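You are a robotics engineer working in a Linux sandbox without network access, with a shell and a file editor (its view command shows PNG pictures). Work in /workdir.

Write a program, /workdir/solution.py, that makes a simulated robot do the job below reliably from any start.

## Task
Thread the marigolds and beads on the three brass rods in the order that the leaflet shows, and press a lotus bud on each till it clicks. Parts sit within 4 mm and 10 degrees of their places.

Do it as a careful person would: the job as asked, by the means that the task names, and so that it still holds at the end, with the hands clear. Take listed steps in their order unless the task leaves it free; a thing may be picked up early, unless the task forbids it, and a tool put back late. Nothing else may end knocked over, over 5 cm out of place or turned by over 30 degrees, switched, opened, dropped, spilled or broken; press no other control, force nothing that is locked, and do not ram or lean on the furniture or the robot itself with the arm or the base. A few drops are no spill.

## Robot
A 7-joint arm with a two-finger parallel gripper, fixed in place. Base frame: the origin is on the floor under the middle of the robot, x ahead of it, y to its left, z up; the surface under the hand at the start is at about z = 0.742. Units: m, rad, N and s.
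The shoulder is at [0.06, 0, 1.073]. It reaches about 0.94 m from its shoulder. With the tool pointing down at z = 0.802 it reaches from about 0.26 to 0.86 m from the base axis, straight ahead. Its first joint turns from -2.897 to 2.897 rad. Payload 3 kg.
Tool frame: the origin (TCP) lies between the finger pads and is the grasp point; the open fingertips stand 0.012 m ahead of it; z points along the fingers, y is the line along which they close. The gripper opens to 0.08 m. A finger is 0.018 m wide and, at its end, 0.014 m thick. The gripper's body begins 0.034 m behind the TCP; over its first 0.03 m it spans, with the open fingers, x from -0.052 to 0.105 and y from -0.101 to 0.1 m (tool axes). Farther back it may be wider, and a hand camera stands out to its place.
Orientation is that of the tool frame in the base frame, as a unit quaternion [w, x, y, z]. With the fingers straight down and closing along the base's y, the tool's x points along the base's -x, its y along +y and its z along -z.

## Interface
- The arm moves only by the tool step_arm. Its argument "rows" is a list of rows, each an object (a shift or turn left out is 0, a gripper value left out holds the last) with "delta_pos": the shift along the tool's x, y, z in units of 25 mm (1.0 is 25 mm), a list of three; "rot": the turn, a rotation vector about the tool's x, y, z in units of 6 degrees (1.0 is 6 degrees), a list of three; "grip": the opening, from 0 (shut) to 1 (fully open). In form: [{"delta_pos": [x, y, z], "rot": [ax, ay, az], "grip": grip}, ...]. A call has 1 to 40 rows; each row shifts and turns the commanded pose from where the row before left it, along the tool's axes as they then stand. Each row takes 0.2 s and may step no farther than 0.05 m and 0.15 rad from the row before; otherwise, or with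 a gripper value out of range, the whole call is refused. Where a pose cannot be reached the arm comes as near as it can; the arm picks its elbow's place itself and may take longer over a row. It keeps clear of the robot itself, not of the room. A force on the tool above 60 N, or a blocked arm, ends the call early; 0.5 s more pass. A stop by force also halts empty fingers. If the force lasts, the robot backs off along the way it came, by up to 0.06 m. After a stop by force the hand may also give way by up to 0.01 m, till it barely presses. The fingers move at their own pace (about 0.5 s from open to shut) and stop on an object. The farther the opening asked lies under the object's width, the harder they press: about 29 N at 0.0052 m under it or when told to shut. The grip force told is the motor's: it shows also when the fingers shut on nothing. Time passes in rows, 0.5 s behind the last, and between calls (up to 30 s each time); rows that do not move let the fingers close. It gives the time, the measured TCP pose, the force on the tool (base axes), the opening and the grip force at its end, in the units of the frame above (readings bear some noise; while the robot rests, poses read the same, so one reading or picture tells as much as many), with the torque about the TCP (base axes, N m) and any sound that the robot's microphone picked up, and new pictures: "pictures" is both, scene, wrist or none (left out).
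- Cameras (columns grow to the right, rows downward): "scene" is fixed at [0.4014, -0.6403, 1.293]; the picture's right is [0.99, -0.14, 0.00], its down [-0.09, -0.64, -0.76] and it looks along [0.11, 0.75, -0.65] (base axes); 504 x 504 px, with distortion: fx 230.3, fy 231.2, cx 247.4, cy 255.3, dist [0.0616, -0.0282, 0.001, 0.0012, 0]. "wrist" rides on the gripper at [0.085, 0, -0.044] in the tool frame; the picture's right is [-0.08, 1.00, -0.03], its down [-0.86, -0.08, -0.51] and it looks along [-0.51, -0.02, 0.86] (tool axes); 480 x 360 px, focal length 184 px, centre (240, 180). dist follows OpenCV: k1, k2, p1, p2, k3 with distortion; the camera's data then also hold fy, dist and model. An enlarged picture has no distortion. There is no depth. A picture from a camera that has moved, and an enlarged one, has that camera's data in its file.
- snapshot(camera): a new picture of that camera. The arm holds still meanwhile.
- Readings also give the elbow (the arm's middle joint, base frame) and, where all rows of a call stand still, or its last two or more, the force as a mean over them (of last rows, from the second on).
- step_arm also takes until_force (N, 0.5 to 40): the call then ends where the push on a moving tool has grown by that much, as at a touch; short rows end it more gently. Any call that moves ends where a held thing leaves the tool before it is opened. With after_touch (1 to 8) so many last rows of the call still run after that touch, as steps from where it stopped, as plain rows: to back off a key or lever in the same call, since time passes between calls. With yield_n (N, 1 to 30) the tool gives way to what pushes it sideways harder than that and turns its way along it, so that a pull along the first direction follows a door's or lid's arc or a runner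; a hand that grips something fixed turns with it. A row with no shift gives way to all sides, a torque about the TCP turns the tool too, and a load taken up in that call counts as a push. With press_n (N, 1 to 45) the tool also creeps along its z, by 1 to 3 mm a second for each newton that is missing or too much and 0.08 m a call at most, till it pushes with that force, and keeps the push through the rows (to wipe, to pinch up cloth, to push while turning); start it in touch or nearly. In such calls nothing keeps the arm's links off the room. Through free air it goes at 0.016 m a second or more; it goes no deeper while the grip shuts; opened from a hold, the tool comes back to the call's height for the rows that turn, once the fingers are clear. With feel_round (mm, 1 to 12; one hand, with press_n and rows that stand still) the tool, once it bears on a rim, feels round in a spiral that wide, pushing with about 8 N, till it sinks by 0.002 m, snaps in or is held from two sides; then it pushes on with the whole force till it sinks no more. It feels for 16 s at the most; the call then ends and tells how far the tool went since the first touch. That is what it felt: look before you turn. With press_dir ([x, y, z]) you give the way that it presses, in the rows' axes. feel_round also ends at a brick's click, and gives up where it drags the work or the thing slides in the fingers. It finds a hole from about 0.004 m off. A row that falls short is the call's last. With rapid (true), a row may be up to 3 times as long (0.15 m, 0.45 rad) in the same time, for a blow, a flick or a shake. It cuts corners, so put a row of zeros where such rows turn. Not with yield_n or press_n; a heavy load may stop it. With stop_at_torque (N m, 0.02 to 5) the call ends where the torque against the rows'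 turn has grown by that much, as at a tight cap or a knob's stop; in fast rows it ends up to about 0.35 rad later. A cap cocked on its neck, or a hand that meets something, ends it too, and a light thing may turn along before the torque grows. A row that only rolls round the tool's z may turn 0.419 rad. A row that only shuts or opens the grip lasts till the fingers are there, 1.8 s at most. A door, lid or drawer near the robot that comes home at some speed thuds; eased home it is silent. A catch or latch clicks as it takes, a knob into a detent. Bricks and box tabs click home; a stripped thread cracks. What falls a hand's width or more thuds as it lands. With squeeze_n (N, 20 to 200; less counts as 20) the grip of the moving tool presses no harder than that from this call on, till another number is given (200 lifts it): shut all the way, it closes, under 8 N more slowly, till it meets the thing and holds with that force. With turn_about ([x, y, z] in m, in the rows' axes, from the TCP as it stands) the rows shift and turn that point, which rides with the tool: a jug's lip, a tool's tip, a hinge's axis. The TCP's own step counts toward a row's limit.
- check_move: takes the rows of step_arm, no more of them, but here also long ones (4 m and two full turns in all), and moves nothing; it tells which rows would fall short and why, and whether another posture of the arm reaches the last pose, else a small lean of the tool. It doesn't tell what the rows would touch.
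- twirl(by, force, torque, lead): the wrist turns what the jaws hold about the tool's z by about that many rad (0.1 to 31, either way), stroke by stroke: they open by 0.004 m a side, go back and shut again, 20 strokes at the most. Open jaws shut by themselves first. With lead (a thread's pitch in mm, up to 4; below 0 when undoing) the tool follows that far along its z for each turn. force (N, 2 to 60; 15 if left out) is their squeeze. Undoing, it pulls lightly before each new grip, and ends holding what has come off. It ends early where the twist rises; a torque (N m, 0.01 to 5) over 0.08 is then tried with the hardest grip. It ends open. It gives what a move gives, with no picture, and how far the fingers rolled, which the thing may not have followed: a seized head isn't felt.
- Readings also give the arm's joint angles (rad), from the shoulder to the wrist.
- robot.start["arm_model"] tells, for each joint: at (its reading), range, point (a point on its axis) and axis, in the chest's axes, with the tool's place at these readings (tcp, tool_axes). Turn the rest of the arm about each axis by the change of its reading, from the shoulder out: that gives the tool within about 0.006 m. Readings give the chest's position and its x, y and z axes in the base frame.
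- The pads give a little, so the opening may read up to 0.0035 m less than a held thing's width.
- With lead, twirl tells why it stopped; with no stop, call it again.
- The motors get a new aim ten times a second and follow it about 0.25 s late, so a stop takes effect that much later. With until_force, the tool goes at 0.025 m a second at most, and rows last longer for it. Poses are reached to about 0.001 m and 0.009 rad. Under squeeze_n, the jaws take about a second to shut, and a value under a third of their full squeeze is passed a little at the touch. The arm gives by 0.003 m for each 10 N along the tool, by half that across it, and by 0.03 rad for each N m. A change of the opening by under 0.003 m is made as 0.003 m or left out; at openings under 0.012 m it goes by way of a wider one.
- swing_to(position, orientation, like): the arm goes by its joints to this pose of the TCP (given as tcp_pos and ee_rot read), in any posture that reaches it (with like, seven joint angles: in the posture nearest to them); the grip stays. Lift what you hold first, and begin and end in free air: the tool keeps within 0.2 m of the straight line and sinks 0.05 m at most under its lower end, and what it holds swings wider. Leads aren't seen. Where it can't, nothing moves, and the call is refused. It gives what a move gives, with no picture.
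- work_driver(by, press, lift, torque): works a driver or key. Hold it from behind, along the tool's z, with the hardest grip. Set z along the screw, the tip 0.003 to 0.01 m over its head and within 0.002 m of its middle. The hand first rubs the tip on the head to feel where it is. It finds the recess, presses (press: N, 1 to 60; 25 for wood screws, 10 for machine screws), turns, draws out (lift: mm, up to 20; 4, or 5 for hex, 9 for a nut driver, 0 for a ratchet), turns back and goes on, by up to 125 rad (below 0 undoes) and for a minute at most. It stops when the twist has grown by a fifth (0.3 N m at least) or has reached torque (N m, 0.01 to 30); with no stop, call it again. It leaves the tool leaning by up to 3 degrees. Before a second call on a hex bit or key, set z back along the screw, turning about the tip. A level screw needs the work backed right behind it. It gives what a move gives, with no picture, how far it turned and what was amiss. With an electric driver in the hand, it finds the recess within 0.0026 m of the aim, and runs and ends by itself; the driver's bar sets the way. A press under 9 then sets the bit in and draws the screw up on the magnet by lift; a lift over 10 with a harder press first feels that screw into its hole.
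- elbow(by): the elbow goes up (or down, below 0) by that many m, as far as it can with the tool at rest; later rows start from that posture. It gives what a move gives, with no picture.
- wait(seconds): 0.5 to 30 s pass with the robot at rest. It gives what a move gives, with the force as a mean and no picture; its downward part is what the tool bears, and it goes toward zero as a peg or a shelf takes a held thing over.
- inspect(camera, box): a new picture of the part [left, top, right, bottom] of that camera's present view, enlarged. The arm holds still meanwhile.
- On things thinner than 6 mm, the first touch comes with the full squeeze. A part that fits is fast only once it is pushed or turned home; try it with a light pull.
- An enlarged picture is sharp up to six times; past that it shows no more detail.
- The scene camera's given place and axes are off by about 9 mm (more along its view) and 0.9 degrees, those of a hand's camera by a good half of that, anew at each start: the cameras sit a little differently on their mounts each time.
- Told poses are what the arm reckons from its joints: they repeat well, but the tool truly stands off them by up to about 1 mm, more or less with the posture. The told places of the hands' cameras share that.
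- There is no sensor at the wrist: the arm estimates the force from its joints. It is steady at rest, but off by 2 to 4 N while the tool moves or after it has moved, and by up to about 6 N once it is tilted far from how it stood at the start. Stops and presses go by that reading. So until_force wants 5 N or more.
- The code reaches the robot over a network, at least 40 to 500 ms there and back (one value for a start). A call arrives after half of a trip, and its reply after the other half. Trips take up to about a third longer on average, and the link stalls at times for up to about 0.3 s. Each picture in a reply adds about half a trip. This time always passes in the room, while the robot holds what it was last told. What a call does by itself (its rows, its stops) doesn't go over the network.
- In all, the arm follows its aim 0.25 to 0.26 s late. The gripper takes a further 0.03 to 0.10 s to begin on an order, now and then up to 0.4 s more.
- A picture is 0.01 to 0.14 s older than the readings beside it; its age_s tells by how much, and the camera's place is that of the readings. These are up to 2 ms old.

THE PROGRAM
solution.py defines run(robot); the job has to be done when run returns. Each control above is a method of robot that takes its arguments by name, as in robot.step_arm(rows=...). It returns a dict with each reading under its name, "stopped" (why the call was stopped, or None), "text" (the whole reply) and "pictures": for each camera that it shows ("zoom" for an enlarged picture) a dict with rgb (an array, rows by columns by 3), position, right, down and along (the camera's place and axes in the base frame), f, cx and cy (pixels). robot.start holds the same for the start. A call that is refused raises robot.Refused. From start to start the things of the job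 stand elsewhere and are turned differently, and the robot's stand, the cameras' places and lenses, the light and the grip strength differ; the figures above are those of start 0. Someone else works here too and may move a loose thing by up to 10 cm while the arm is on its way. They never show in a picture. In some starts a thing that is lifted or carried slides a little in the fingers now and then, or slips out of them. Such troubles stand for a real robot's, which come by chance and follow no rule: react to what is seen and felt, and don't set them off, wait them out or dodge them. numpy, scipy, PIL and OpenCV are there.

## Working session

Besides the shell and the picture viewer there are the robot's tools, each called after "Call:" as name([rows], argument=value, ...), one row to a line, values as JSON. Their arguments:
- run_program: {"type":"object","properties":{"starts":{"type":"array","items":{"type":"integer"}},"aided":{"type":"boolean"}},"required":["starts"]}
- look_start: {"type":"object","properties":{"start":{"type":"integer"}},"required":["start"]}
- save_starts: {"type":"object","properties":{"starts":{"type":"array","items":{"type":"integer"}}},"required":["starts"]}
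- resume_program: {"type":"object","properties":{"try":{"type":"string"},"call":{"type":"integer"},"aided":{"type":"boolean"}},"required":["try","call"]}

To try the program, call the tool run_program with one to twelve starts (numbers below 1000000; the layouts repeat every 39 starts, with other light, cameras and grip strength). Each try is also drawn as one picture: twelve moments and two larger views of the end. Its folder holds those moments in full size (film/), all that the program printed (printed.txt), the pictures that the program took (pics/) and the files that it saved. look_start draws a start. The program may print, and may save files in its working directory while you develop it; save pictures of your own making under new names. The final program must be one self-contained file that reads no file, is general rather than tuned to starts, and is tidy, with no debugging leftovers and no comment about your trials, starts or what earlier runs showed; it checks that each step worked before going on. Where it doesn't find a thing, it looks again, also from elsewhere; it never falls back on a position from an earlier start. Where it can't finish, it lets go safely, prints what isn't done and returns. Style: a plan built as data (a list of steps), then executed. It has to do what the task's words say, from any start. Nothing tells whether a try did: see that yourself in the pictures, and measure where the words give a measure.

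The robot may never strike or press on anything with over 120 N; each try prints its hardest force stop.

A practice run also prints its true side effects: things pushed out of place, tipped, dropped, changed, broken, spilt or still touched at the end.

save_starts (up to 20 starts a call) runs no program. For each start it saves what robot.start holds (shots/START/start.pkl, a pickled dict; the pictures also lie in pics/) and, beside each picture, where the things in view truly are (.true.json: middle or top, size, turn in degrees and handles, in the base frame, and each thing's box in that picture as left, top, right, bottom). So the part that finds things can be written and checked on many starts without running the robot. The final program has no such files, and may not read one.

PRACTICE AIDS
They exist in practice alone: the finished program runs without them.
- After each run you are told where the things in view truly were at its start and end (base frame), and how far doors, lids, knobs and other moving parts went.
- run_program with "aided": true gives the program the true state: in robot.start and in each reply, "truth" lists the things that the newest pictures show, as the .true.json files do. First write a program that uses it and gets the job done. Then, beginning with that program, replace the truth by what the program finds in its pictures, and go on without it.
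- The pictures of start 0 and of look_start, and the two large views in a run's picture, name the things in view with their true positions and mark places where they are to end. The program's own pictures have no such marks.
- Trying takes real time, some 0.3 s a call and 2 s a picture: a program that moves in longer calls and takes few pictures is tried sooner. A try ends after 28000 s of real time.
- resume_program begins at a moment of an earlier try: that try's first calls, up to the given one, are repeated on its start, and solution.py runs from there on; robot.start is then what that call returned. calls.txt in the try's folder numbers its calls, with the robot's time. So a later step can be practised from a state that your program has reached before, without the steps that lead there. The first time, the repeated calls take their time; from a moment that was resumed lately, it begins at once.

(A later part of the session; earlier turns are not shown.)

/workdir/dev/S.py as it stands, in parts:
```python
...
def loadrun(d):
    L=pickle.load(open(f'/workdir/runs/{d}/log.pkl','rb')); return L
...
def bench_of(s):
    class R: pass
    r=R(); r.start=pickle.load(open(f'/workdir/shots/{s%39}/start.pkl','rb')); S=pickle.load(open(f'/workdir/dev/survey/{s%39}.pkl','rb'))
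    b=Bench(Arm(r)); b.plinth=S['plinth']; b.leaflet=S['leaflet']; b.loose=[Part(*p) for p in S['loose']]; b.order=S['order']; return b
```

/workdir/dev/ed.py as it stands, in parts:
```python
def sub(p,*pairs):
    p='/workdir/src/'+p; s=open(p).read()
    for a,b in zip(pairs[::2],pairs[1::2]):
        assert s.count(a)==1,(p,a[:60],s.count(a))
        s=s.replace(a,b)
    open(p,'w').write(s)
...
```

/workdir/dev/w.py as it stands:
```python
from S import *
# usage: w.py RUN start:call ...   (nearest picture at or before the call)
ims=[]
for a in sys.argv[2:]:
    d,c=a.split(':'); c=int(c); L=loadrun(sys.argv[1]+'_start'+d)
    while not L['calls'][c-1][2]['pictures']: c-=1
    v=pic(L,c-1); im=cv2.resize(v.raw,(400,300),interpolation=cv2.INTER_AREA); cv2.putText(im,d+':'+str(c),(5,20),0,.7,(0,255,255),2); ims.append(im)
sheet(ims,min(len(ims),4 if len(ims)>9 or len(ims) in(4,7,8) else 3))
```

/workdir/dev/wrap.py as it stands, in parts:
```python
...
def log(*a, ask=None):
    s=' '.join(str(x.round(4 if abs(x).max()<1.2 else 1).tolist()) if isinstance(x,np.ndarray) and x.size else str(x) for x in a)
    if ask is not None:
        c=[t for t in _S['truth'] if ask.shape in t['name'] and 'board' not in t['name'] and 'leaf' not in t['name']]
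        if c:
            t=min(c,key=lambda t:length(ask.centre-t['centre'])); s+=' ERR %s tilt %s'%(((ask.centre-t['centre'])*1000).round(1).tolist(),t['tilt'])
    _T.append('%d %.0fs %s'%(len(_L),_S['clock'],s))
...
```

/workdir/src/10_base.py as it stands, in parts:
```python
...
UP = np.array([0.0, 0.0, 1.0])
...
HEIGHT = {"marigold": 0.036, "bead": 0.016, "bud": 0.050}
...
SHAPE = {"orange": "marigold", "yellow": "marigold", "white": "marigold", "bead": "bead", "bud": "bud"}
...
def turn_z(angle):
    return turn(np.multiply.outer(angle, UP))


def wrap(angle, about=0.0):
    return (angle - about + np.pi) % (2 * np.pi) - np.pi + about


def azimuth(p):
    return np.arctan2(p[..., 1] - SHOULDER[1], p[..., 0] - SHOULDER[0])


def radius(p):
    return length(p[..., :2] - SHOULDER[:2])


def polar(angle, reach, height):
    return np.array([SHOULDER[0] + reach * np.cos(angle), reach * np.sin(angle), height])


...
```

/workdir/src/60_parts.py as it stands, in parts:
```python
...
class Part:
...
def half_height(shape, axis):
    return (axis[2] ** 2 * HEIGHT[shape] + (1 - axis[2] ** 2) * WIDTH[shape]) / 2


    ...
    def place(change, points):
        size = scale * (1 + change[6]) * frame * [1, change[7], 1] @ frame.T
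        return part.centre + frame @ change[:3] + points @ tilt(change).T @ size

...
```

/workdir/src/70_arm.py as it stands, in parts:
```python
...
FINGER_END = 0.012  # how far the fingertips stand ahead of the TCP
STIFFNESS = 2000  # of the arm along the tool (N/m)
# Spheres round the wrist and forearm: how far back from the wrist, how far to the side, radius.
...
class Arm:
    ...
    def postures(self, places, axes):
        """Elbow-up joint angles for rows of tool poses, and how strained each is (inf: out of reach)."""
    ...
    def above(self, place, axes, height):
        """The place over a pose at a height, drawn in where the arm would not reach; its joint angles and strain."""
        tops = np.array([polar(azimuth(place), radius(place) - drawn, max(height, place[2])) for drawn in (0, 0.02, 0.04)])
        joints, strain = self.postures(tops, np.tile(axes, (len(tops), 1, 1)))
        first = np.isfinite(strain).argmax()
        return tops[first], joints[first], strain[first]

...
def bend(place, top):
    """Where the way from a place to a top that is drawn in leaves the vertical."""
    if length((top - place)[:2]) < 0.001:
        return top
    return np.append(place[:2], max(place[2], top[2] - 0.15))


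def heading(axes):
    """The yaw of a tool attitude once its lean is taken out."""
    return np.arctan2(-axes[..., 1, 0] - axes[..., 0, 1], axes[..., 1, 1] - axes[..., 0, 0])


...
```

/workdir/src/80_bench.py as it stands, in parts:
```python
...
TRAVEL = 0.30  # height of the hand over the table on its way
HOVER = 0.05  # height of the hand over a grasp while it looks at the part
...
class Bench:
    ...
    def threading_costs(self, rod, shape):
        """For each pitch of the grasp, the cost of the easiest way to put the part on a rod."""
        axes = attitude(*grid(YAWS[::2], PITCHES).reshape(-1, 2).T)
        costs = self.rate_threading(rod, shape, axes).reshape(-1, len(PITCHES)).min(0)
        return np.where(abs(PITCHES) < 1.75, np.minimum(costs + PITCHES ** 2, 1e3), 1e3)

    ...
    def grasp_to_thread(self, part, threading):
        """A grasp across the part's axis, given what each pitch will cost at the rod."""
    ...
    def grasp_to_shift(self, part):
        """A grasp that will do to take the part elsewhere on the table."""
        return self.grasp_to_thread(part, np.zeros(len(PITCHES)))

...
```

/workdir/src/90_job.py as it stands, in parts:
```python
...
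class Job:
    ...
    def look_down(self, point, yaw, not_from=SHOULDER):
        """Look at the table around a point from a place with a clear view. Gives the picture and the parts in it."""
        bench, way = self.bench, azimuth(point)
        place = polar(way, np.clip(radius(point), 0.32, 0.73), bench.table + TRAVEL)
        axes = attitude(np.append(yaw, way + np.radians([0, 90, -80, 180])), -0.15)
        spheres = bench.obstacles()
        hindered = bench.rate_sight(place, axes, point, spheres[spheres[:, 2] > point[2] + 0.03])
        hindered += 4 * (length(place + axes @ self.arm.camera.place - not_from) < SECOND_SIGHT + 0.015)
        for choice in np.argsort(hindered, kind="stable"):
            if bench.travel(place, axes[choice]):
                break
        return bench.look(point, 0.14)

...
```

```bash
cd /workdir/dev && python w.py 018 63:123 63:164 63:166 63:172 63:175 63:181 63:190 63:199 63:344 && cd .. && sed -n '/^14[0-9] /,/^17[0-9] /p' runs/018_start58/log.txt | cut -c1-170;  sed -n '/^36[0-9] /,/^52[0-9] /p' runs/018_start78/log.txt | cut -c1-170; sed -n '/^43[0-9] /,$p' runs/018_start65/log.txt | cut -c1-170; sed -n '/^30[0-9] /,/^31[0-9] /p' runs/018_start50/log.txt | cut -c1-170
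```

```text
142 167s measure bead 0.007 0.94 [0.8353, 0.0122, 0.7398] [-0.0262, 0.0018, 0.9997]
145 170s measure bead 0.004 0.56 [0.835, 0.0123, 0.7395] [-0.0153, 0.0038, 0.9999]
146 172s closed in [0.0495, 0.7158, 0.1148]
148 175s lifted 0.0 [0.2, 0.0, 6.7] [-0.0039, 0.0007, -1.0]
148 175s LOST bead [0.8345, 0.0131, 0.796]
152 181s measure bead 0.005 0.75 [0.6961, -0.1468, 0.7496] [0.0227, -0.0402, 0.9989]
152 181s grasp 3.1 [150.0, -10.0] 0.653
156 186s measure bead 0.007 0.92 [0.6956, -0.1474, 0.7481] [-0.018, -0.0091, 0.9998]
159 189s measure bead 0.004 0.88 [0.6952, -0.1472, 0.7473] [-0.0181, 0.0075, 0.9998]
160 191s closed in [-0.4261, -0.4072, 0.0069]
162 194s lifted 0.0204 [-0.9, -0.0, 7.9] [0.1728, -0.0017, -0.985]
162 194s thread 0.7 133.0
166 201s tip 0 0.63 [0.5, -1.4, 0.0]
170 207s tip 0 0.95 [-0.1616, -0.5539, 0.0]
362 424s engage [0.0, 0.0] [-0.1, -0.3, -37.7] 37.2 0.024
365 426s sits 0.95 0.0
365 426s STEP ('thread', 'orange', 1)
368 432s measure orange 0.005 0.78 [0.3343, 0.0036, 0.7616] [0.0246, -0.0028, 0.9997]
368 432s grasp 2.0 [0.0, -20.0] 0.274
369 433s REFUSED swing_to it found no way there; nothing moved
370 436s REFUSED swing_to it found no way there; nothing moved
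371 437s REFUSED swing_to it found no way there; nothing moved
373 440s measure orange 0.005 0.81 [0.3346, 0.0037, 0.7616] [0.0139, -0.0084, 0.9999]
373 440s grasp 3.3 [-130.0, 0.0] 0.275
376 444s measure orange 0.005 0.86 [0.3346, 0.0035, 0.7616] [-0.023, 0.0234, 0.9995]
376 444s grasp 4.4 [90.0, 10.0] 0.275
439 500s survey {'orange': 1} 4
501 560s survey {'orange': 1} 4
503 568s measure orange 0.005 0.73 [0.3352, 0.0034, 0.7616] [-0.0448, 0.0078, 0.999]
503 568s grasp 5.7 [164.0, 25.0] 0.275
507 575s measure orange 0.007 0.67 [0.3352, 0.0034, 0.7619] [-0.1107, 0.006, 0.9938]
510 578s measure orange 0.004 0.35 [0.3351, 0.0032, 0.7619] [-0.0397, 0.0082, 0.9992]
511 579s closed in [-0.3102, 0.4691, 0.6768]
513 583s lifted 0.0438 [0.6659, 0.0, 0.4329] [-0.4225, -0.008, -0.9063]
513 583s thread 0.6 143.0
517 588s tip 1 0.74 [0.4223, -0.2268, 0.0]
519 589s in hand 0.21 [-1.0, -0.1, -2.4] [-0.0006, -0.0037, 0.0003]
522 594s engage [0.0, 0.0] [-0.3, -0.9, -40.3] 40.9 0.0438
432 558s measure bud 0.004 0.6 [0.5622, 0.3914, 0.7547] [-0.9994, -0.0322, -0.0137]
433 560s closed in [0.154, 0.0659, -0.422]
435 562s lifted 0.0258 [-0.6, 0.0, 3.4] [-0.9865, 0.009, -0.1634]
435 562s thread 3.2 43.0
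439 568s eyelet 0.8 [-0.2, 1.4, 0.0]
439 568s tip 1 0.92 [0.5163, 0.8115, 0.0]
444 575s in hand 0.63 [-0.2162, -0.0865, 0.3292] [-0.0003, -0.0029, 0.0015]
447 579s engage [0.0, 0.0] [-0.4, -0.9, -8.9] 9.0 0.0258
448 581s ! step_arm stopped in row 6: the force on the tool changed by as much as was asked; the commanded pose now lies on the ro []
448 581s press 14 False [0.2, 0.9, -2.6]
449 583s press 22 False [0.4, 0.9, -7.9]
452 586s sits 1.0
457 597s ! step_arm stopped in row 8: the force on the tool changed by as much as was asked; the commanded pose now lies on the ro []
457 597s top [-2.7, 5.2, 1.8]
458 599s ! step_arm stopped in row 7: the force on the tool changed by as much as was asked; the commanded pose now lies on the ro []
458 599s press 20 False [-0.1, -0.1, 0.0]
459 602s ! step_arm stopped in row 11: the force on the tool changed by as much as was asked; the commanded pose now lies on the r ['heard: snap']
459 602s press 30 True [1.4, 1.7, -1.2]
301 346s tip 2 0.95 [0.6064, -0.7977, 0.0]
303 348s in hand 0.7 [0.8, -0.2, 2.6] [0.0176, -0.0012, 0.0033]
306 351s ! step_arm stopped in row 4: the force on the tool changed by as much as was asked; the commanded pose now lies on the ro []
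306 351s engage [0.0, 0.0] [-0.1, -0.7, -3.9] 40.4 0.0361
308 352s in hand 0.79 [0.9413, 0.0527, -0.6728] [0.0048, 0.0025, 0.0009]
311 356s engage [2.4, 0.0] [-0.9, -0.4, -39.8] 39.6 0.0361
```

View /workdir/view/a.png

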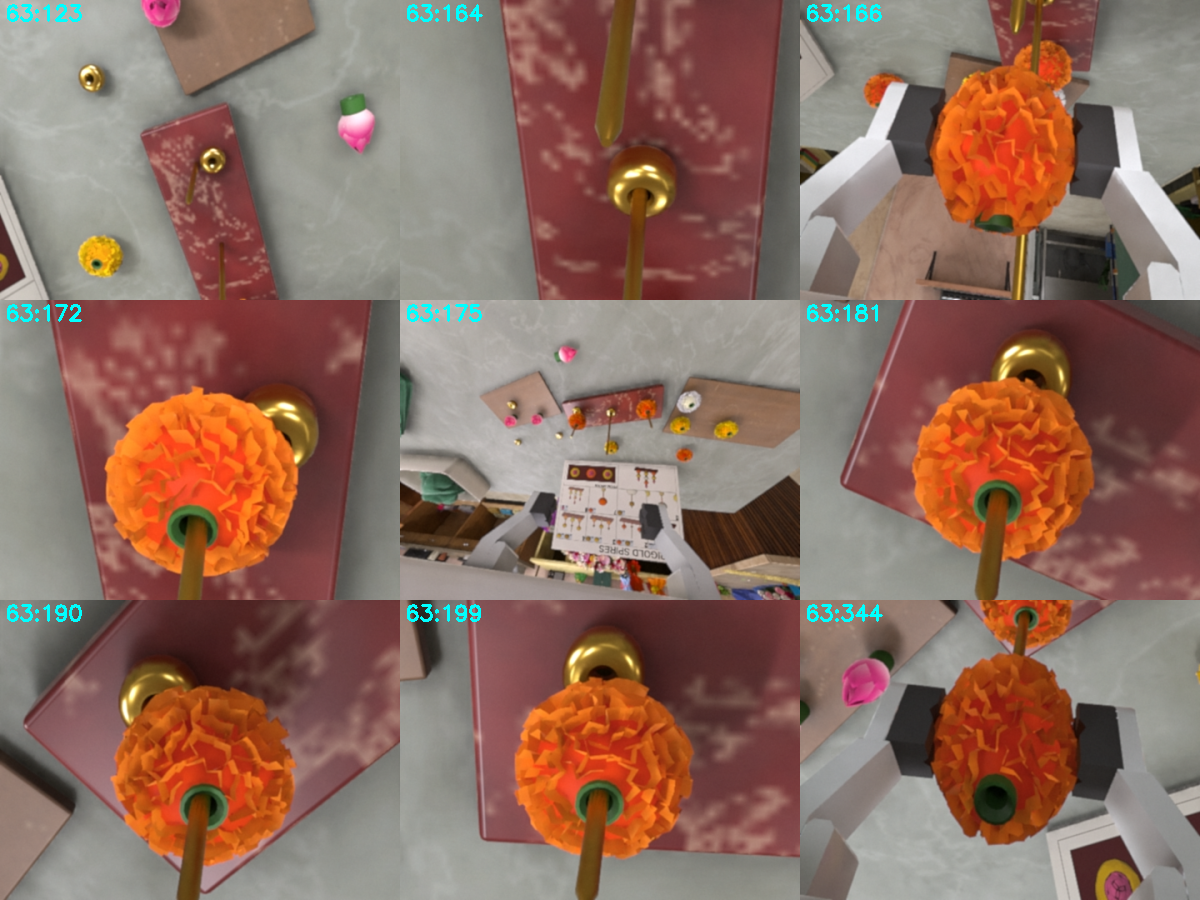

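```bash
cd /workdir && python - <<'E'
import glob,re,numpy as np
for f in sorted(glob.glob('runs/01[2-8]_*/log.txt')):
    kind=None
    for l in open(f):
        if 'STEP' in l: kind=l.split('STEP')[1].strip()
        m=re.search(r'in hand ([\d.]+) (\[.*?\]) (\[.*?\])',l)
        if m:
            d=np.array(eval(m[2])); a=np.array(eval(m[3]))
            lim=2 if 'bead' in kind or 'cap' in kind else 4
            if np.linalg.norm(d)>lim or np.linalg.norm(a)>0.08: print(f[5:17],kind,l.strip()[:150])
        if 'LOST' in l and f[5:8] not in('016',): print(f[5:17],kind,l.strip())
E
cat dev/slip.py; sed -n 145,150p runs/018_start58/calls.txt | cut -c1-250; sed -n 366,378p runs/018_start78/calls.txt | cut -c1-250
```

```text
013_start7/l ('thread', 'bead', 1) 323 404s in hand 0.83 [-0.5, -0.2, 2.6] [0.0059, 0.0002, 0.0011] ERR [-0.4, -1.0, -0.1] tilt 1
014_start14/ ('make_room',) 63 55s LOST bud [0.805, 0.2995, 0.8128]
014_start2/l ('cap', 1) 425 600s in hand 0.3 [-1.4, -1.5, 0.4] [-0.0031, 0.0313, -0.0048] ERR [1.6, 0.6, 0.5] tilt 0
014_start6/l ('thread', 'bead', 1) 340 405s in hand 0.67 [-0.0, 0.0, 2.4] [0.0048, -0.0008, -0.0028] ERR [-0.1, 0.1, -0.4] tilt 2
014_start8/l ('thread', 'bead', 1) 351 394s in hand 0.85 [-0.5, -0.0, 4.0] [-0.0173, 0.0036, 0.0065] ERR [-0.2, 0.3, -1.1] tilt 1
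014_start8/l ('cap', 1) 464 531s in hand 0.56 [2.5, -0.2, -1.6] [0.0001, 0.001, 0.0002] ERR [-1.0, -0.3, 2.4] tilt 1
015_start10/ ('cap', 1) 450 563s in hand 0.79 [2.1, -0.2, -0.9] [-0.0007, -0.0013, -0.002] ERR [0.0, -0.4, 2.1] tilt 1
015_start23/ ('cap', 1) 478 630s in hand 0.73 [2.5, -0.3, -1.0] [0.0, 0.0014, 0.0] ERR [0.7, -0.9, 1.9] tilt 1
017_start14/ ('thread', 'bead', 0) 264 346s LOST bead [0.596, 0.394, 0.9396]
017_start14/ ('thread', 'bead', 0) 569 708s LOST bead [0.5958, 0.3944, 0.9398]
017_start14/ ('thread', 'bead', 0) 874 1068s LOST bead [0.597, 0.3936, 0.9397]
017_start14/ ('thread', 'bead', 2) 1860 2286s LOST bead [0.665, 0.2306, 0.9392]
017_start14/ ('thread', 'yellow', 2) 2504 3066s LOST yellow [0.6658, 0.2295, 0.9391]
017_start14/ ('thread', 'white', 1) 2715 3328s LOST white [0.6296, 0.3118, 1.0086]
017_start14/ ('thread', 'white', 1) 2897 3548s LOST white [0.6311, 0.3125, 1.0089]
017_start14/ ('thread', 'white', 1) 3210 3938s LOST white [0.6313, 0.3109, 1.0076]
017_start24/ ('thread', 'bead', 0) 152 168s LOST bead [0.5425, 0.3664, 0.9319]
017_start24/ ('thread', 'bead', 0) 220 237s LOST bead [0.5431, 0.3676, 0.9324]
017_start24/ ('thread', 'bead', 0) 335 349s LOST bead [0.5434, 0.3678, 0.9312]
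017_start24/ ('thread', 'bead', 2) 569 595s LOST bead [0.6604, 0.2393, 0.9321]
017_start25/ ('thread', 'bead', 0) 158 195s LOST bead [0.5033, 0.0983, 0.9312]
017_start25/ ('thread', 'bead', 0) 222 266s LOST bead [0.5021, 0.0985, 0.9307]
017_start25/ ('thread', 'bead', 0) 292 345s LOST bead [0.5025, 0.0974, 0.93]
017_start25/ ('thread', 'bead', 2) 412 490s LOST bead [0.5198, -0.0747, 0.9304]
017_start25/ ('thread', 'yellow', 2) 561 676s LOST yellow [0.5203, -0.0748, 0.9302]
017_start25/ ('thread', 'white', 1) 648 778s LOST white [0.5111, 0.0118, 0.9985]
017_start25/ ('thread', 'white', 1) 705 842s LOST white [0.5123, 0.0095, 0.999]
017_start27/ ('thread', 'bead', 1) 101 103s LOST bead [0.6799, 0.2593, 1.0482]
017_start27/ ('thread', 'orange', 2) 181 201s LOST orange [0.6521, 0.271, 0.9321]
017_start27/ ('thread', 'orange', 2) 266 295s LOST orange [0.6515, 0.2716, 0.9317]
017_start27/ ('thread', 'orange', 2) 352 392s LOST orange [0.6513, 0.2712, 0.9317]
017_start27/ ('thread', 'yellow', 1) 494 562s LOST yellow [0.6029, 0.3383, 0.9962]
017_start27/ ('thread', 'bead', 1) 659 755s LOST bead [0.6025, 0.3377, 0.9956]
017_start27/ ('thread', 'yellow', 2) 748 857s LOST yellow [0.6525, 0.2713, 0.9323]
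017_start27/ ('thread', 'yellow', 2) 806 922s LOST yellow [0.6513, 0.2699, 0.9314]
017_start27/ ('thread', 'yellow', 2) 888 1016s LOST yellow [0.6523, 0.2706, 0.9319]
017_start27/ ('thread', 'white', 1) 969 1107s LOST white [0.6024, 0.3362, 0.9969]
017_start27/ ('thread', 'bead', 1) 1075 1240s LOST bead [0.6015, 0.3405, 0.9959]
017_start27/ ('thread', 'bead', 1) 1140 1301s LOST bead [0.6017, 0.3389, 0.9956]
018_start44/ ('cap', 1) 430 638s in hand 0.69 [2.7, -0.3, -1.3] [-0.0001, -0.0016, -0.0004]
018_start50/ ('thread', 'yellow', 1) 203 222s in hand 0.59 [0.1, 0.3, 4.1] [-0.0017, 0.0063, 0.0]
018_start50/ ('cap', 1) 472 542s in hand 0.6 [2.1, -0.2, -1.6] [0.0003, -0.0017, 0.0007]
018_start58/ ('thread', 'bead', 0) 148 175s LOST bead [0.8345, 0.0131, 0.796]
018_start63/ ('thread', 'bead', 1) 108 125s LOST bead [0.6215, 0.2593, 1.0397]
018_start78/ ('cap', 1) 599 688s in hand 0.65 [2.0, 0.1, -1.5] [0.0003, 0.0007, 0.0009]
_approach=Job.approach
_rng=np.random.default_rng(5)
def _ap(job,rod):
    if _rng.random()<.4:
        arm=job.arm; log('SLIP',job.held.kind)
        arm.move(arm.place,arm.axes@turn([0,_rng.uniform(.3,.6),0]))
        arm.read(job.robot.step_arm(rows=[dict(grip=1)]*3+[dict(grip=0)]*5))
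    return _approach(job,rod)
Job.approach=_ap
IN_HAND=()
145 170.4 s inspect
146 171.5 s step_arm
147 174.2 s step_arm
148 175.4 s step_arm
149 176.4 s step_arm
150 178.8 s step_arm
366 427.9 s step_arm
367 431.7 s swing_to
368 431.8 s inspect
369 433.1 s step_arm
370 435.6 s swing_to
371 437.1 s swing_to
372 439.9 s swing_to
373 440.0 s inspect
374 441.2 s step_arm
375 444.1 s swing_to
376 444.2 s inspect
377 445.4 s step_arm
378 448.1 s swing_to
```

```bash
cd /workdir/dev && python - <<'E'
from S import *
def show(r,a,b):
    L=loadrun(r)
    for i in range(a-1,b):
        n,k,e=L['calls'][i]
        print(i+1,n,len(k.get('rows',[])),{x:y for x,y in k.items() if x not in('rows','position','orientation','like','box','camera')},np.round(e['tcp_pos'],4),'w',e['grip_width'],'F',e['grip_force'],np.round(e['wrist_force'],1),e['stopped'] and e['stopped'][:50])
    print()
show('018_start63',104,109);show('018_start63',159,170);show('018_start58',145,149)
E
cd ..; cat runs/01[58]_*/log.txt | awk '/lifted/{l=$4} /engage/{d=$NF-l; if (d>0.0008||d<-0.0008) print l,$0}' | cut -c1-120 | head -30
```

```text
104 step_arm 2 {'until_force': 6} [ 0.6655 -0.0997  0.7525] w 0.0383 F 0.0 [0.2 0.3 0.3] None
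105 step_arm 1 {'squeeze_n': 20} [ 0.6655 -0.0996  0.7521] w 0.022 F 17.5 [0.1 0.4 0.2] None
106 step_arm 3 {} [ 0.6651 -0.0994  0.8017] w 0.022 F 17.1 [ 0.8  0.  -0.4] None
107 step_arm 7 {} [ 0.6663 -0.0991  1.0394] w 0.022 F 17.2 [ 0.5 -0.2  0.1] None
108 swing_to 0 {} [0.6215 0.2593 1.0397] w 0.0055 F 0.1 [-3.9  5.9  0.3] the held thing left the tool; the commanded pose i
109 step_arm 1 {} [0.6251 0.2521 1.0393] w 0.0394 F 0.1 [1.8 0.8 0.5] None

159 step_arm 1 {'squeeze_n': 20} [0.4035 0.7082 0.7646] w 0.0418 F 5.3 [0.5 0.3 0.6] None
160 step_arm 3 {} [0.4033 0.7076 0.8143] w 0.0362 F 15.7 [ 0.4 -0.1  2. ] None
161 step_arm 7 {} [0.402  0.7079 1.0397] w 0.036 F 17.0 [ 0.3 -1.4  0.9] None
162 swing_to 0 {} [0.6595 0.2383 1.0392] w 0.036 F 16.8 [0.1 0.9 0.1] None
163 step_arm 4 {} [0.6597 0.2379 0.9314] w 0.036 F 16.9 [ 1.1  0.1 -0.2] None
0.0384 140 159s engage [0.0, 0.0] [0.1, 0.1, -41.9] 42.2 0.0511
0.039 368 464s engage [0.0, 0.0] [-1.1, 0.7, -6.7] 40.7 0.0498
0.039 373 470s engage [2.4, 0.0] [0.0, -0.3, -40.3] 40.7 0.0519
0.0377 176 200s engage [0.0, 0.0] [-0.5, -0.8, -40.2] 39.3 0.0492
0.037 226 261s engage [0.0, 0.0] [0.0, -0.1, -39.8] 39.9 0.0485
0.0384 179 262s engage [0.0, 0.0] [-0.5, -0.5, -40.3] 39.9 0.0449
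0.0374 288 433s engage [0.0, 0.0] [-0.3, -0.1, -40.1] 40.8 0.0493
0.0374 313 472s engage [0.0, 0.0] [-0.2, -0.4, -40.7] 40.2 0.0496
0.0388 363 551s engage [0.0, 0.0] [-0.1, 0.1, -40.6] 40.3 0.0513
0.0352 81 123s engage [0.0, 0.0] [1.3, -0.0, -40.5] 39.4 0.0458
0.0352 131 207s engage [0.0, 0.0] [-0.4, 0.2, -42.7] 42.9 0.0472
0.0333 77 80s engage [0.0, 0.0] [-0.2, -0.5, -38.7] 38.6 0.0429
0.034 130 159s engage [0.0, 0.0] [0.1, -0.3, -39.2] 39.0 0.0449
0.034 180 228s engage [0.0, 0.0] [0.4, 0.4, -37.5] 38.1 0.0459
0.0356 230 296s engage [0.0, 0.0] [0.7, 0.6, -41.3] 40.5 0.0462
0.0356 208 271s engage [0.0, 0.0] [0.0, -0.3, -39.8] 39.2 0.0475
0.036 177 204s engage [0.0, 0.0] [-0.7, 0.0, -39.4] 39.1 0.0479
0.036 355 446s engage [0.0, 0.0] [0.3, -0.2, -38.4] 38.7 0.0469
0.0366 229 304s engage [0.0, 0.0] [0.3, 0.3, -41.7] 41.8 0.041
0.036 354 480s engage [0.0, 0.0] [-0.1, -0.3, -40.5] 39.5 0.05
0.034 128 180s engage [0.0, 0.0] [-0.2, -0.4, -38.8] 38.1 0.0456
0.0324 278 418s engage [0.0, 0.0] [-0.6, -0.2, -39.4] 39.1 0.0437
0.0388 80 86s engage [0.0, 0.0] [-0.1, -0.6, -39.2] 38.5 0.0527
0.0386 130 150s engage [0.0, 0.0] [-0.2, -0.5, -40.5] 41.2 0.0524
0.0387 280 344s engage [0.0, 0.0] [0.2, -0.1, -41.5] 40.7 0.0528
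0.0333 82 87s engage [0.0, 0.0] [-0.3, 0.2, -37.6] 38.1 0.0459
0.0333 255 319s engage [0.0, 0.0] [0.6, -0.0, -38.1] 38.2 0.0459
0.0362 169 200s engage [0.0, 0.0] [0.1, 0.3, -40.4] 40.2 0.047
0.036 347 378s engage [0.0, 0.0] [-0.1, 0.4, -42.4] 42.7 0.047
0.0221 154 201s engage [0.0, 0.0] [-0.5, 0.1, -34.5] 35.1 0.0208Traceback (most recent call last):
  File "<stdin>", line 8, in <module>
  File "<stdin>", line 6, in show
KeyError: 'tcp_pos'
```

```bash
cd /workdir/dev && cat > show.py <<'E'
from S import *
def show(r,a,b):
    L=loadrun(r)
    for i in range(a-1,b):
        n,k,e=L['calls'][i]
        if 'tcp_pos' in e: print(i+1,n,len(k.get('rows',[])),{x:y for x,y in k.items() if x not in('rows','position','orientation','like','box','camera')},np.round(e['tcp_pos'],4),'w',e['grip_width'],'F',e['grip_force'],np.round(e['wrist_force'],1),e['stopped'] and e['stopped'][:50], np.round(e['joint angles'],2) if J else '')
    print()
J='-j' in sys.argv
if __name__=='__main__':
    show(sys.argv[1],int(sys.argv[2]),int(sys.argv[3]))
E
python show.py 018_start58 143 149; python show.py 017_start27 96 102;  python show.py 018_start78 366 378 -j; python w.py 018 58:142 58:145 58:152 58:261 63:100 63:103; cd ..;  cat runs/01[458]_*/log.txt | grep -A1 lifted | grep -E 'lifted 0.0(1[89]|2[0-4])' | awk '{print $7}' | tr -d ']' | sort -n | awk '{a[NR]=$1}END{for(i=1;i<=10;i++)printf "%s ",a[int(NR*i/10)]; print NR}'; grep -B3 -A1 'LOST bead .0.6799' runs/017_start27/log.txt
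```

```text
143 step_arm 2 {} [0.8356 0.0118 0.7809] w 0.0355 F 0.0 [ 1.7 -1.1  0.9] None 
144 step_arm 6 {'until_force': 6} [0.8342 0.0117 0.7538] w 0.0355 F 0.1 [ 0.1 -1.   1.5] None 
146 step_arm 2 {'until_force': 6} [0.835  0.013  0.7462] w 0.0355 F 0.1 [ 0.7 -1.   1.8] None 
147 step_arm 1 {'squeeze_n': 20} [0.835  0.0127 0.7466] w 0.0 F 0.0 [-0.4 -1.1  0.9] None 
148 step_arm 3 {} [0.8345 0.0131 0.796 ] w 0.0 F 0.1 [ 2.1  1.3 -1.3] None 
149 step_arm 1 {} [0.8348 0.013  0.7963] w 0.04 F 0.0 [ 2.   1.1 -1. ] None 

97 step_arm 2 {'until_force': 6} [0.7409 0.1582 0.7678] w 0.0358 F 0.1 [-0.9 -1.5  0.9] None 
98 step_arm 1 {'squeeze_n': 20} [0.7409 0.1582 0.7679] w 0.0208 F 16.2 [-1.1 -1.5  1.1] None 
99 step_arm 3 {} [0.7405 0.1583 0.8181] w 0.0208 F 15.6 [-1.8 -1.2 -0.2] None 
100 step_arm 7 {} [0.7406 0.1581 1.0462] w 0.0208 F 16.4 [-0.8 -1.7 -1.5] None 
101 swing_to 0 {} [0.6799 0.2593 1.0482] w 0.0066 F 0.0 [-0.7  2.9  0.8] the held thing left the tool; the commanded pose i 
102 step_arm 1 {} [0.6831 0.2523 1.0473] w 0.0394 F 0.0 [-1.9 -1.3  2.8] None 

366 step_arm 2 {} [ 0.5531 -0.1362  1.0421] w 0.0381 F 0.0 [-0.1 -2.  -1.1] None [-0.34 -0.    0.    2.14  0.25  1.16 -2.22]
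367 swing_to 0 {} [0.3795 0.0038 1.0419] w 0.0381 F 0.0 [ 0.8 -1.4  0.4] None [ 0.01 -0.6   0.    2.69  0.    1.2  -0.  ]
369 step_arm 1 {} [0.3797 0.0038 1.042 ] w 0.0662 F 0.2 [ 0.8 -1.4  0.4] None [ 0.01 -0.6   0.    2.69  0.    1.2  -0.  ]
370 swing_to 0 {} [0.3772 0.0116 1.0469] w 0.0662 F 0.2 [-1.  -2.1 -1.1] None [-0.2  -0.71  0.18  2.77  0.23  1.12  0.95]
371 swing_to 0 {} [0.3782 0.0097 1.0451] w 0.0662 F 0.0 [-0.1 -2.4 -0.2] None [-0.3  -0.76  0.27  2.8   0.34  1.09  1.42]
372 swing_to 0 {} [0.3796 0.004  1.0421] w 0.0662 F 0.0 [-0.6 -0.2  0.5] None [ 0.02 -0.6  -0.    2.69  0.    1.2   0.  ]
374 step_arm 1 {} [0.3796 0.004  1.0422] w 0.0662 F 0.0 [-0.5 -0.2  0.6] None [ 0.02 -0.6  -0.    2.69  0.    1.2   0.  ]
375 swing_to 0 {} [0.3799 0.0041 1.0423] w 0.0662 F 0.1 [-0.4 -1.6  0.4] None [ 0.1  -0.7  -0.01  2.79 -0.18  1.07 -1.41]
377 step_arm 1 {} [0.3799 0.0041 1.0422] w 0.0662 F 0.0 [-0.4 -1.6  0.4] None [ 0.1  -0.7  -0.01  2.79 -0.18  1.07 -1.4 ]
378 swing_to 0 {} [0.5073 0.2642 1.1224] w 0.0662 F 0.1 [-1.7 -1.4  0.2] None [ 0.48 -0.03  0.06  1.94  0.    1.38 -0.  ]

5.5 6.0 6.3 6.9 7.2 7.6 7.8 8.0 8.4 10.3 143
99 99s lifted 0.0208 [-0.2, 0.0, 6.3] [0.0, 0.0, -1.0]
99 99s thread 0.1 73.0
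101 103s ! swing_to the held thing left the tool; the commanded pose is now the measured one ['heard: thud, thud']
101 103s LOST bead [0.6799, 0.2593, 1.0482]
139 141s confirm yellow [0.4058, 0.74, 0.767] [True]
```

View /workdir/view/a.png

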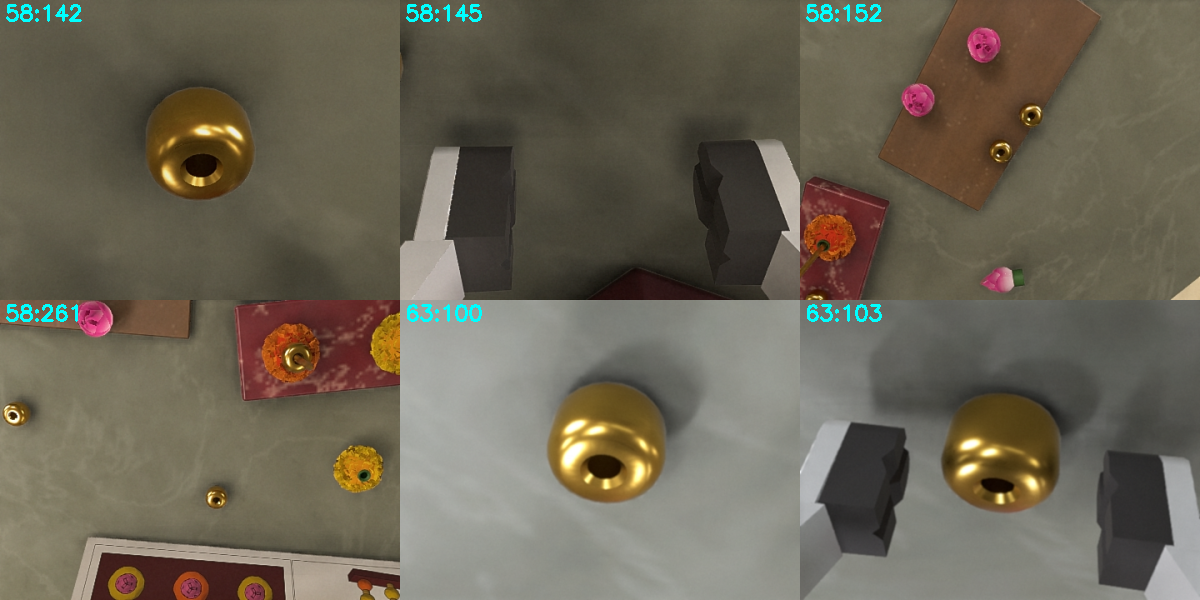

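```bash
cd /workdir/dev && cat S.py && python - <<'E'
from S import *
L=loadrun('018_start78')
for i in (369,370,371): print(L['calls'][i][0],L['calls'][i][1])
print(np.round(L['start']['arm_model']['range'],2))
E
grep -E '^(36[5-9]|37[0-8]) ' ../runs/018_start78/log.txt
```

```text
import glob,pickle,json,sys,time
from PIL import Image
for _f in sorted(glob.glob('/workdir/src/*.py')): exec(compile(open(_f).read(),_f,'exec'))
np.set_printoptions(precision=4,suppress=True,linewidth=160)
SET=(0,1,2,3,4,6,11,14,17,19,21,26)
def q2R(q): return Rotation.from_quat([q[1],q[2],q[3],q[0]]).as_matrix()
def load(s): return pickle.load(open(f'/workdir/runs/008_start{s}/D.pkl','rb'))
def sheet(ims,n,out='view/a.png',sz=None):
    ims=[np.clip(i*255,0,255).astype(np.uint8) if i.dtype!=np.uint8 else i for i in ims]
    ims=[np.dstack([i]*3) if i.ndim==2 else i for i in ims]
    if sz: ims=[cv2.resize(i,sz,interpolation=cv2.INTER_AREA) for i in ims]
    H=max(i.shape[0] for i in ims);W=max(i.shape[1] for i in ims)
    ims=[np.pad(i,((0,H-i.shape[0]),(0,W-i.shape[1]),(0,0))) for i in ims]
    while len(ims)%n: ims.append(ims[0]*0)
    Image.fromarray(np.vstack([np.hstack(ims[i:i+n]) for i in range(0,len(ims),n)])).save('/workdir/'+out)
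def topview(b,txt='',size=480,half=.4,hand=None):
    im=np.full((size,size,3),255,np.uint8); a=azimuth(b.plinth[:3]); c=polar(a,radius(b.plinth[:3])+.1,0); k=size/2/half
    def uv(p):
        q=(p-c)@turn_z(a); return (int(size/2-q[1]*k),int(size/2-q[0]*k))
    for r in(.7,.8,.88): cv2.circle(im,uv(SHOULDER),int(r*k),(200,200,200))
    for s in sorted(b.obstacles().tolist(),key=lambda s:s[2]):
        h=int(np.clip((s[2]-b.table)/.25*255,0,255)); cv2.circle(im,uv(np.array(s[:3])),max(1,int(s[3]*k)),(h,150,255-h),-1)
    for p in b.loose:
        cv2.putText(im,p.kind[:3],uv(p.centre),0,.4,(0,0,0)); cv2.line(im,uv(p.centre),uv(p.centre-.04*p.axis),(0,160,0),2)
    if hand:
        for bx in hand_boxes(hand[2]): cv2.polylines(im,[cv2.convexHull(np.array([uv(q) for q in hand[0]+block(*bx)@hand[1].T]))],True,(255,0,0))
    cv2.putText(im,txt,(5,20),0,.7,(0,0,0)); return im
def bench_from_truth(s,T=None,leaf=None):
    class R: pass
    r=R(); r.start=pickle.load(open(f'/workdir/shots/{s%39}/start.pkl','rb')); pl=T[0]
    b=Bench(Arm(r)); b.plinth=np.array([*pl['centre'][:2],pl['foot_top_z'][0],np.radians(pl['yaw']+90),pl['size'][0]/.26]); b.leaflet=leaf
    for t in T:
        k={'silk marigold':'orange','gilt bead':'bead','lotus bud':'bud'}.get(t['name'])
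        if k: b.loose.append(Part(k,np.array(t['centre']),UP if t['tilt']<45 else -turn_z(np.radians(t['yaw']))[:,0]))
    return b
def log(*a,**k): pass
def loadrun(d):
    L=pickle.load(open(f'/workdir/runs/{d}/log.pkl','rb')); return L
def pic(L,i):
    n,k,e=L['calls'][i]; name,p=next(iter(e['pictures'].items())); p=dict(p,rgb=cv2.imdecode(p['rgb'],1))
    j=i
    while j>=0 and 'ee_rot' not in L['calls'][j][2]: j-=1
    o=L['calls'][j][2] if j>=0 else L['start']; S=L['survey'] or dict(mount=np.zeros(6),white={})
    v=View(p,q2R(o['ee_rot']),S['mount'],S['white'].get(name,np.ones(3))); v.o=o; v.truth=e.get('truth'); return v
def draw(v,part,scale,c=(0,255,255),im=None,reach=None):
    im=v.raw.copy() if im is None else im
    axes=upright_to(part.axis); place=lambda p:part.centre+scale*p@axes.T
    for piece in pieces_of(part.kind,unit(v.place-part.centre)@axes):
        _,px,_=outline(v,piece,place)
        for p in px: cv2.circle(im,tuple((p*8-4).astype(int)),10,c,-1,cv2.LINE_AA,3)
        if reach:
            e=find_edges(v,piece,place,reach)
            if e is not None:
                for p,w in zip(e[1],e[3]):
                    if w>0: cv2.circle(im,tuple((p*8-4).astype(int)),10,(0,0,255),-1,cv2.LINE_AA,3)
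    return im
def truthpart(v,near,kind):
    t=min([t for t in v.truth if SHAPE[kind] in t['name']],key=lambda t:length(np.subtract(t['centre'],near)))
    return Part(kind,np.array(t['centre']),UP),t
def truescale(L): return L['start']['truth'][0]['size'][0]/.26
def bench_of(s):
    class R: pass
    r=R(); r.start=pickle.load(open(f'/workdir/shots/{s%39}/start.pkl','rb')); S=pickle.load(open(f'/workdir/dev/survey/{s%39}.pkl','rb'))
    b=Bench(Arm(r)); b.plinth=S['plinth']; b.leaflet=S['leaflet']; b.loose=[Part(*p) for p in S['loose']]; b.order=S['order']; return b
swing_to {'position': [0.37741882323784487, 0.011694370479771982, 1.04647351426111], 'orientation': [np.float64(-0.03807277369793394), np.float64(0.5259928926697688), np.float64(0.849115780805568), np.float64(0.029737712601768915)], 'like': [-0.20659231354390645, -0.7088441017952516, 0.18814410802316192, 2.765221745027069, 0.23343921529887174, 1.127222748714924, 0.9379761922001173]}
swing_to {'position': [0.37812489730293963, 0.009950650998180544, 1.0456090403666631], 'orientation': [np.float64(-0.03173595264016968), np.float64(0.7439530164687536), np.float64(0.6656433126135298), np.float64(0.04945421084144515)], 'like': [-0.3090923135439064, -0.7643441017952516, 0.2751441080231619, 2.8027217450270685, 0.3459392152988717, 1.0897227487149241, 1.4134761922001173]}
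swing_to {'position': [0.37997212289207377, 0.004223810121161791, 1.0423477798797762], 'orientation': [np.float64(-0.07492807536158354), np.float64(-0.006581293683387212), np.float64(0.9971671001098432), np.float64(-0.0004945246077926463)], 'like': [0.01276047529721616, -0.5989815998273919, -3.9139602224049555e-06, 2.692434436974028, -9.026213862033782e-05, 1.198381626974475, -0.0002595302259769191]}
[[-2.86  2.86]
 [-1.73  1.73]
 [-2.86  2.86]
 [ 0.1   3.04]
 [-2.86  2.86]
 [-0.58  3.12]
 [-3.65  2.08]]
365 426s sits 0.95 0.0
365 426s STEP ('thread', 'orange', 1)
368 432s measure orange 0.005 0.78 [0.3343, 0.0036, 0.7616] [0.0246, -0.0028, 0.9997]
368 432s grasp 2.0 [0.0, -20.0] 0.274
369 433s REFUSED swing_to it found no way there; nothing moved
370 436s REFUSED swing_to it found no way there; nothing moved
371 437s REFUSED swing_to it found no way there; nothing moved
373 440s measure orange 0.005 0.81 [0.3346, 0.0037, 0.7616] [0.0139, -0.0084, 0.9999]
373 440s grasp 3.3 [-130.0, 0.0] 0.275
376 444s measure orange 0.005 0.86 [0.3346, 0.0035, 0.7616] [-0.023, 0.0234, 0.9995]
376 444s grasp 4.4 [90.0, 10.0] 0.275
```

```bash
cd /workdir/dev && cat ed.py && python - <<'E'
from ed import *
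sub('70_arm','''        """The place over a pose at a height, drawn in where the arm would not reach; its joint angles and strain."""
        tops = np.array([polar(azimuth(place), radius(place) - drawn, max(height, place[2])) for drawn in (0, 0.02, 0.04)])
''','''        """The place at a height over a pose, or as near it as the arm reaches; its joint angles and strain."""
        reaches = radius(place) + np.sign(0.5 - radius(place)) * np.arange(0, 0.13, 0.02)
        reaches = reaches[:3] if radius(place) > 0.5 else np.maximum(reaches, NEAREST)
        tops = np.array([polar(azimuth(place), reach, max(height, place[2])) for reach in reaches])
''','''STIFFNESS = 2000''','''NEAREST = 0.34  # least reach at which the raised hand turns freely
STIFFNESS = 2000''')
sub('90_job','np.clip(radius(point), 0.32, 0.73)','np.clip(radius(point), NEAREST, 0.73)')
E
cat > mc1.py <<'E'
from S import *
b=bench_of(1); arm=b.arm; b.loose=[]
th={s:b.threading_costs(1,s) for s in HEIGHT}
a0=azimuth(b.plinth)
for kind,axis in (('orange',UP),('bead',UP),('bud',UP),('bud',turn_z(a0+1)[:,0]),('bud',-turn_z(a0+1)[:,0]),('bud',turn_z(a0+1)[:,1])):
  print(kind,axis)
  for r in (.2,.23,.26,.29,.32,.36,.72,.76,.8,.84,.87,.9,.93):
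    p=Part(kind,polar(a0+1,r,b.table+b.scale*half_height(SHAPE[kind],axis)),axis)
    g=b.grasp_to_thread(p,th[p.shape]); tag=''
    if np.isinf(g.cost): g=b.grasp_to_shift(p); tag='shift'
    if np.isinf(g.cost): print(' ',r,'none'); continue
    hv=g.place+HOVER*UP
    top,j,s=arm.above(hv,g.axes,b.table+TRAVEL)
    way=np.r_[np.linspace(top,bend(hv,top),10),np.linspace(bend(hv,top),g.place,10)]
    J,st=arm.postures(way,np.tile(g.axes,(20,1,1)))
    print(' ',r,tag,round(g.cost,1),np.degrees([wrap(heading(g.axes)-azimuth(g.place),.8),np.arcsin(-g.axes[2,0])]).round(),'top r %.2f'%radius(top),'strain',st.max().round(1),'j3',abs(J[:,2]).max().round(2),'j4',J[:,3].max().round(2),'step',abs(np.diff(J,axis=0)).max().round(2))
E
python mc1.py
```

```text
def sub(p,*pairs):
    p='/workdir/src/'+p; s=open(p).read()
    for a,b in zip(pairs[::2],pairs[1::2]):
        assert s.count(a)==1,(p,a[:60],s.count(a))
        s=s.replace(a,b)
    open(p,'w').write(s)
def between(p,a,b,new):
    p='/workdir/src/'+p; s=open(p).read(); assert s.count(a)==1,(a,s.count(a)); i=s.index(a); j=s.index(b,i+1) if b else len(s)
    open(p,'w').write(s[:i]+new+s[j:])
orange [0. 0. 1.]
  0.2  2.9 [200.  -0.] top r 0.20 strain inf j3 1.75 j4 3.06 step 1.47
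  0.23  2.3 [200.  -0.] top r 0.23 strain inf j3 1.7 j4 3.0 step 1.21
  0.26  1.8 [-50.  -0.] top r 0.26 strain inf j3 1.63 j4 3.0 step 1.82
  0.29  1.4 [  0. -20.] top r 0.29 strain 1.0 j3 0.0 j4 2.83 step 0.13
  0.32  1.1 [-10. -20.] top r 0.32 strain 0.6 j3 0.0 j4 2.74 step 0.11
  0.36  0.8 [-10. -10.] top r 0.36 strain 0.6 j3 0.0 j4 2.74 step 0.11
  0.72  0.2 [-50.  -0.] top r 0.72 strain 0.1 j3 0.0 j4 1.47 step 0.07
  0.76  0.4 [-20.  10.] top r 0.76 strain 0.1 j3 0.0 j4 1.42 step 0.07
  0.8  0.9 [-0. 20.] top r 0.80 strain 0.3 j3 0.0 j4 1.38 step 0.07
  0.84  2.0 [-0. 30.] top r 0.84 strain 0.7 j3 0.0 j4 1.29 step 0.08
  0.87  4.3 [180. -40.] top r 0.87 strain 2.2 j3 0.0 j4 1.22 step 0.11
  0.9 none
  0.93 none
bead [0. 0. 1.]
  0.2  3.1 [200.  -0.] top r 0.20 strain inf j3 1.83 j4 3.02 step 1.57
  0.23  2.5 [210.  -0.] top r 0.23 strain inf j3 1.71 j4 2.98 step 1.27
  0.26  2.0 [-50.  -0.] top r 0.26 strain inf j3 1.6 j4 2.99 step 1.8
  0.29  1.7 [-90.  -0.] top r 0.29 strain inf j3 1.4 j4 2.95 step 1.38
  0.32  1.6 [-80.  -0.] top r 0.32 strain inf j3 0.47 j4 2.91 step 1.0
  0.36  1.2 [-50.  -0.] top r 0.36 strain 1.1 j3 0.0 j4 2.85 step 0.13
  0.72  0.4 [-50.  -0.] top r 0.72 strain 0.1 j3 0.0 j4 1.47 step 0.07
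  0.76  0.7 [-50.  -0.] top r 0.76 strain 0.7 j3 0.0 j4 1.2 step 0.08
  0.8  1.5 [-0. 10.] top r 0.80 strain 0.7 j3 0.0 j4 1.16 step 0.07
  0.84  2.9 [-0. 30.] top r 0.84 strain 0.7 j3 0.0 j4 1.3 step 0.08
  0.87  5.0 [176. -35.] top r 0.87 strain 2.3 j3 0.01 j4 1.15 step 0.11
  0.9 none
  0.93 none
bud [0. 0. 1.]
  0.2  2.9 [200.  -0.] top r 0.20 strain inf j3 1.73 j4 3.04 step 1.52
  0.23  2.3 [  0. -30.] top r 0.23 strain inf j3 0.0 j4 2.87 step 0.12
  0.26  1.9 [  0. -30.] top r 0.26 strain 0.9 j3 0.0 j4 2.81 step 0.12
  0.29  1.4 [  0. -20.] top r 0.29 strain 1.0 j3 0.0 j4 2.83 step 0.12
  0.32  1.1 [-10. -20.] top r 0.32 strain 0.6 j3 0.0 j4 2.74 step 0.11
  0.36  0.7 [-10. -10.] top r 0.36 strain 0.6 j3 0.0 j4 2.74 step 0.11
  0.72  0.2 [-50.  -0.] top r 0.72 strain 0.1 j3 0.0 j4 1.47 step 0.07
  0.76  0.3 [-20.  10.] top r 0.76 strain 0.1 j3 0.0 j4 1.42 step 0.06
  0.8  0.8 [-0. 20.] top r 0.80 strain 0.2 j3 0.0 j4 1.38 step 0.07
  0.84  1.8 [-0. 30.] top r 0.84 strain 0.6 j3 0.0 j4 1.29 step 0.08
  0.87  3.9 [180. -40.] top r 0.87 strain 1.9 j3 0.0 j4 1.22 step 0.1
  0.9 none
  0.93 none
bud [0.1054 0.9944 0.    ]
  0.2  3.2 [ -0. -50.] top r 0.20 strain 0.7 j3 0.0 j4 2.76 step 0.12
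  0.23  3.0 [ -0. -50.] top r 0.23 strain 0.4 j3 0.0 j4 2.66 step 0.11
  0.26  2.8 [ -0. -40.] top r 0.26 strain 0.5 j3 0.0 j4 2.68 step 0.11
  0.29  2.7 [ -0. -40.] top r 0.29 strain 0.3 j3 0.0 j4 2.59 step 0.1
  0.32  2.6 [ -0. -40.] top r 0.32 strain 0.2 j3 0.0 j4 2.49 step 0.09
  0.36  2.5 [ -0. -40.] top r 0.36 strain 0.1 j3 0.0 j4 2.35 step 0.08
  0.72  3.3 [ -0. -10.] top r 0.72 strain 0.7 j3 0.0 j4 1.22 step 0.08
  0.76  4.0 [-0. -0.] top r 0.76 strain 0.7 j3 0.0 j4 1.2 step 0.08
  0.8  5.2 [-0. 10.] top r 0.80 strain 0.7 j3 0.0 j4 1.16 step 0.07
  0.84 shift 1.5 [-0. 30.] top r 0.84 strain 0.7 j3 0.0 j4 1.29 step 0.08
  0.87 shift 3.5 [180. -40.] top r 0.87 strain 2.1 j3 0.0 j4 1.22 step 0.11
  0.9 none
  0.93 none
bud [-0.1054 -0.9944 -0.    ]
  0.2  6.4 [180.  -0.] top r 0.20 strain inf j3 1.64 j4 3.03 step 1.53
  0.23  5.9 [180.  -5.] top r 0.23 strain inf j3 1.64 j4 3.01 step 1.42
  0.26  5.2 [0. 0.] top r 0.26 strain inf j3 1.61 j4 2.99 step 1.81
  0.29  4.8 [0. 0.] top r 0.29 strain inf j3 1.4 j4 2.95 step 1.38
  0.32  4.7 [0. 0.] top r 0.32 strain inf j3 0.47 j4 2.91 step 1.0
  0.36  4.3 [0. 0.] top r 0.36 strain 1.1 j3 0.0 j4 2.84 step 0.13
  0.72  2.5 [ 0. 20.] top r 0.72 strain 0.1 j3 0.0 j4 1.8 step 0.07
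  0.76  2.4 [ 0. 30.] top r 0.76 strain 0.2 j3 0.0 j4 1.74 step 0.08
  0.8  2.5 [ 0. 30.] top r 0.80 strain 0.2 j3 0.0 j4 1.54 step 0.08
  0.84  2.9 [ 0. 30.] top r 0.84 strain 0.7 j3 0.0 j4 1.29 step 0.08
  0.87  4.7 [180. -40.] top r 0.87 strain 2.1 j3 0.0 j4 1.22 step 0.11
  0.9 none
  0.93 none
bud [-0.9944  0.1054  0.    ]
  0.2  9.2 [ 88. -50.] top r 0.20 strain inf j3 0.7 j4 2.92 step 0.61
  0.23  4.6 [ 90. -50.] top r 0.23 strain inf j3 0.72 j4 2.92 step 0.64
  0.26  3.9 [ 90. -50.] top r 0.26 strain inf j3 0.73 j4 2.88 step 0.41
  0.29  3.6 [ 90. -40.] top r 0.29 strain inf j3 0.54 j4 2.87 step 0.26
  0.32  3.3 [ 90. -40.] top r 0.32 strain 1.1 j3 0.0 j4 2.82 step 0.12
  0.36  3.1 [ 90. -40.] top r 0.36 strain 0.7 j3 0.0 j4 2.71 step 0.11
  0.72  2.8 [ 90. -30.] top r 0.72 strain 0.2 j3 0.0 j4 1.39 step 0.07
  0.76  3.3 [ 90. -20.] top r 0.76 strain 0.8 j3 0.0 j4 1.16 step 0.07
  0.8  5.0 [ 89. -10.] top r 0.80 strain 2.0 j3 0.0 j4 1.02 step 0.09
  0.84  10.0 [-90.   0.] top r 0.84 strain 2.1 j3 0.0 j4 1.03 step 0.08
  0.87 none
  0.9 none
  0.93 noneTraceback (most recent call last):
  File "<stdin>", line 2, in <module>
  File "/workdir/dev/ed.py", line 2, in sub
    p='/workdir/src/'+p; s=open(p).read()
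                           ~~~~^^^
FileNotFoundError: [Errno 2] No such file or directory: '/workdir/src/70_arm'
```

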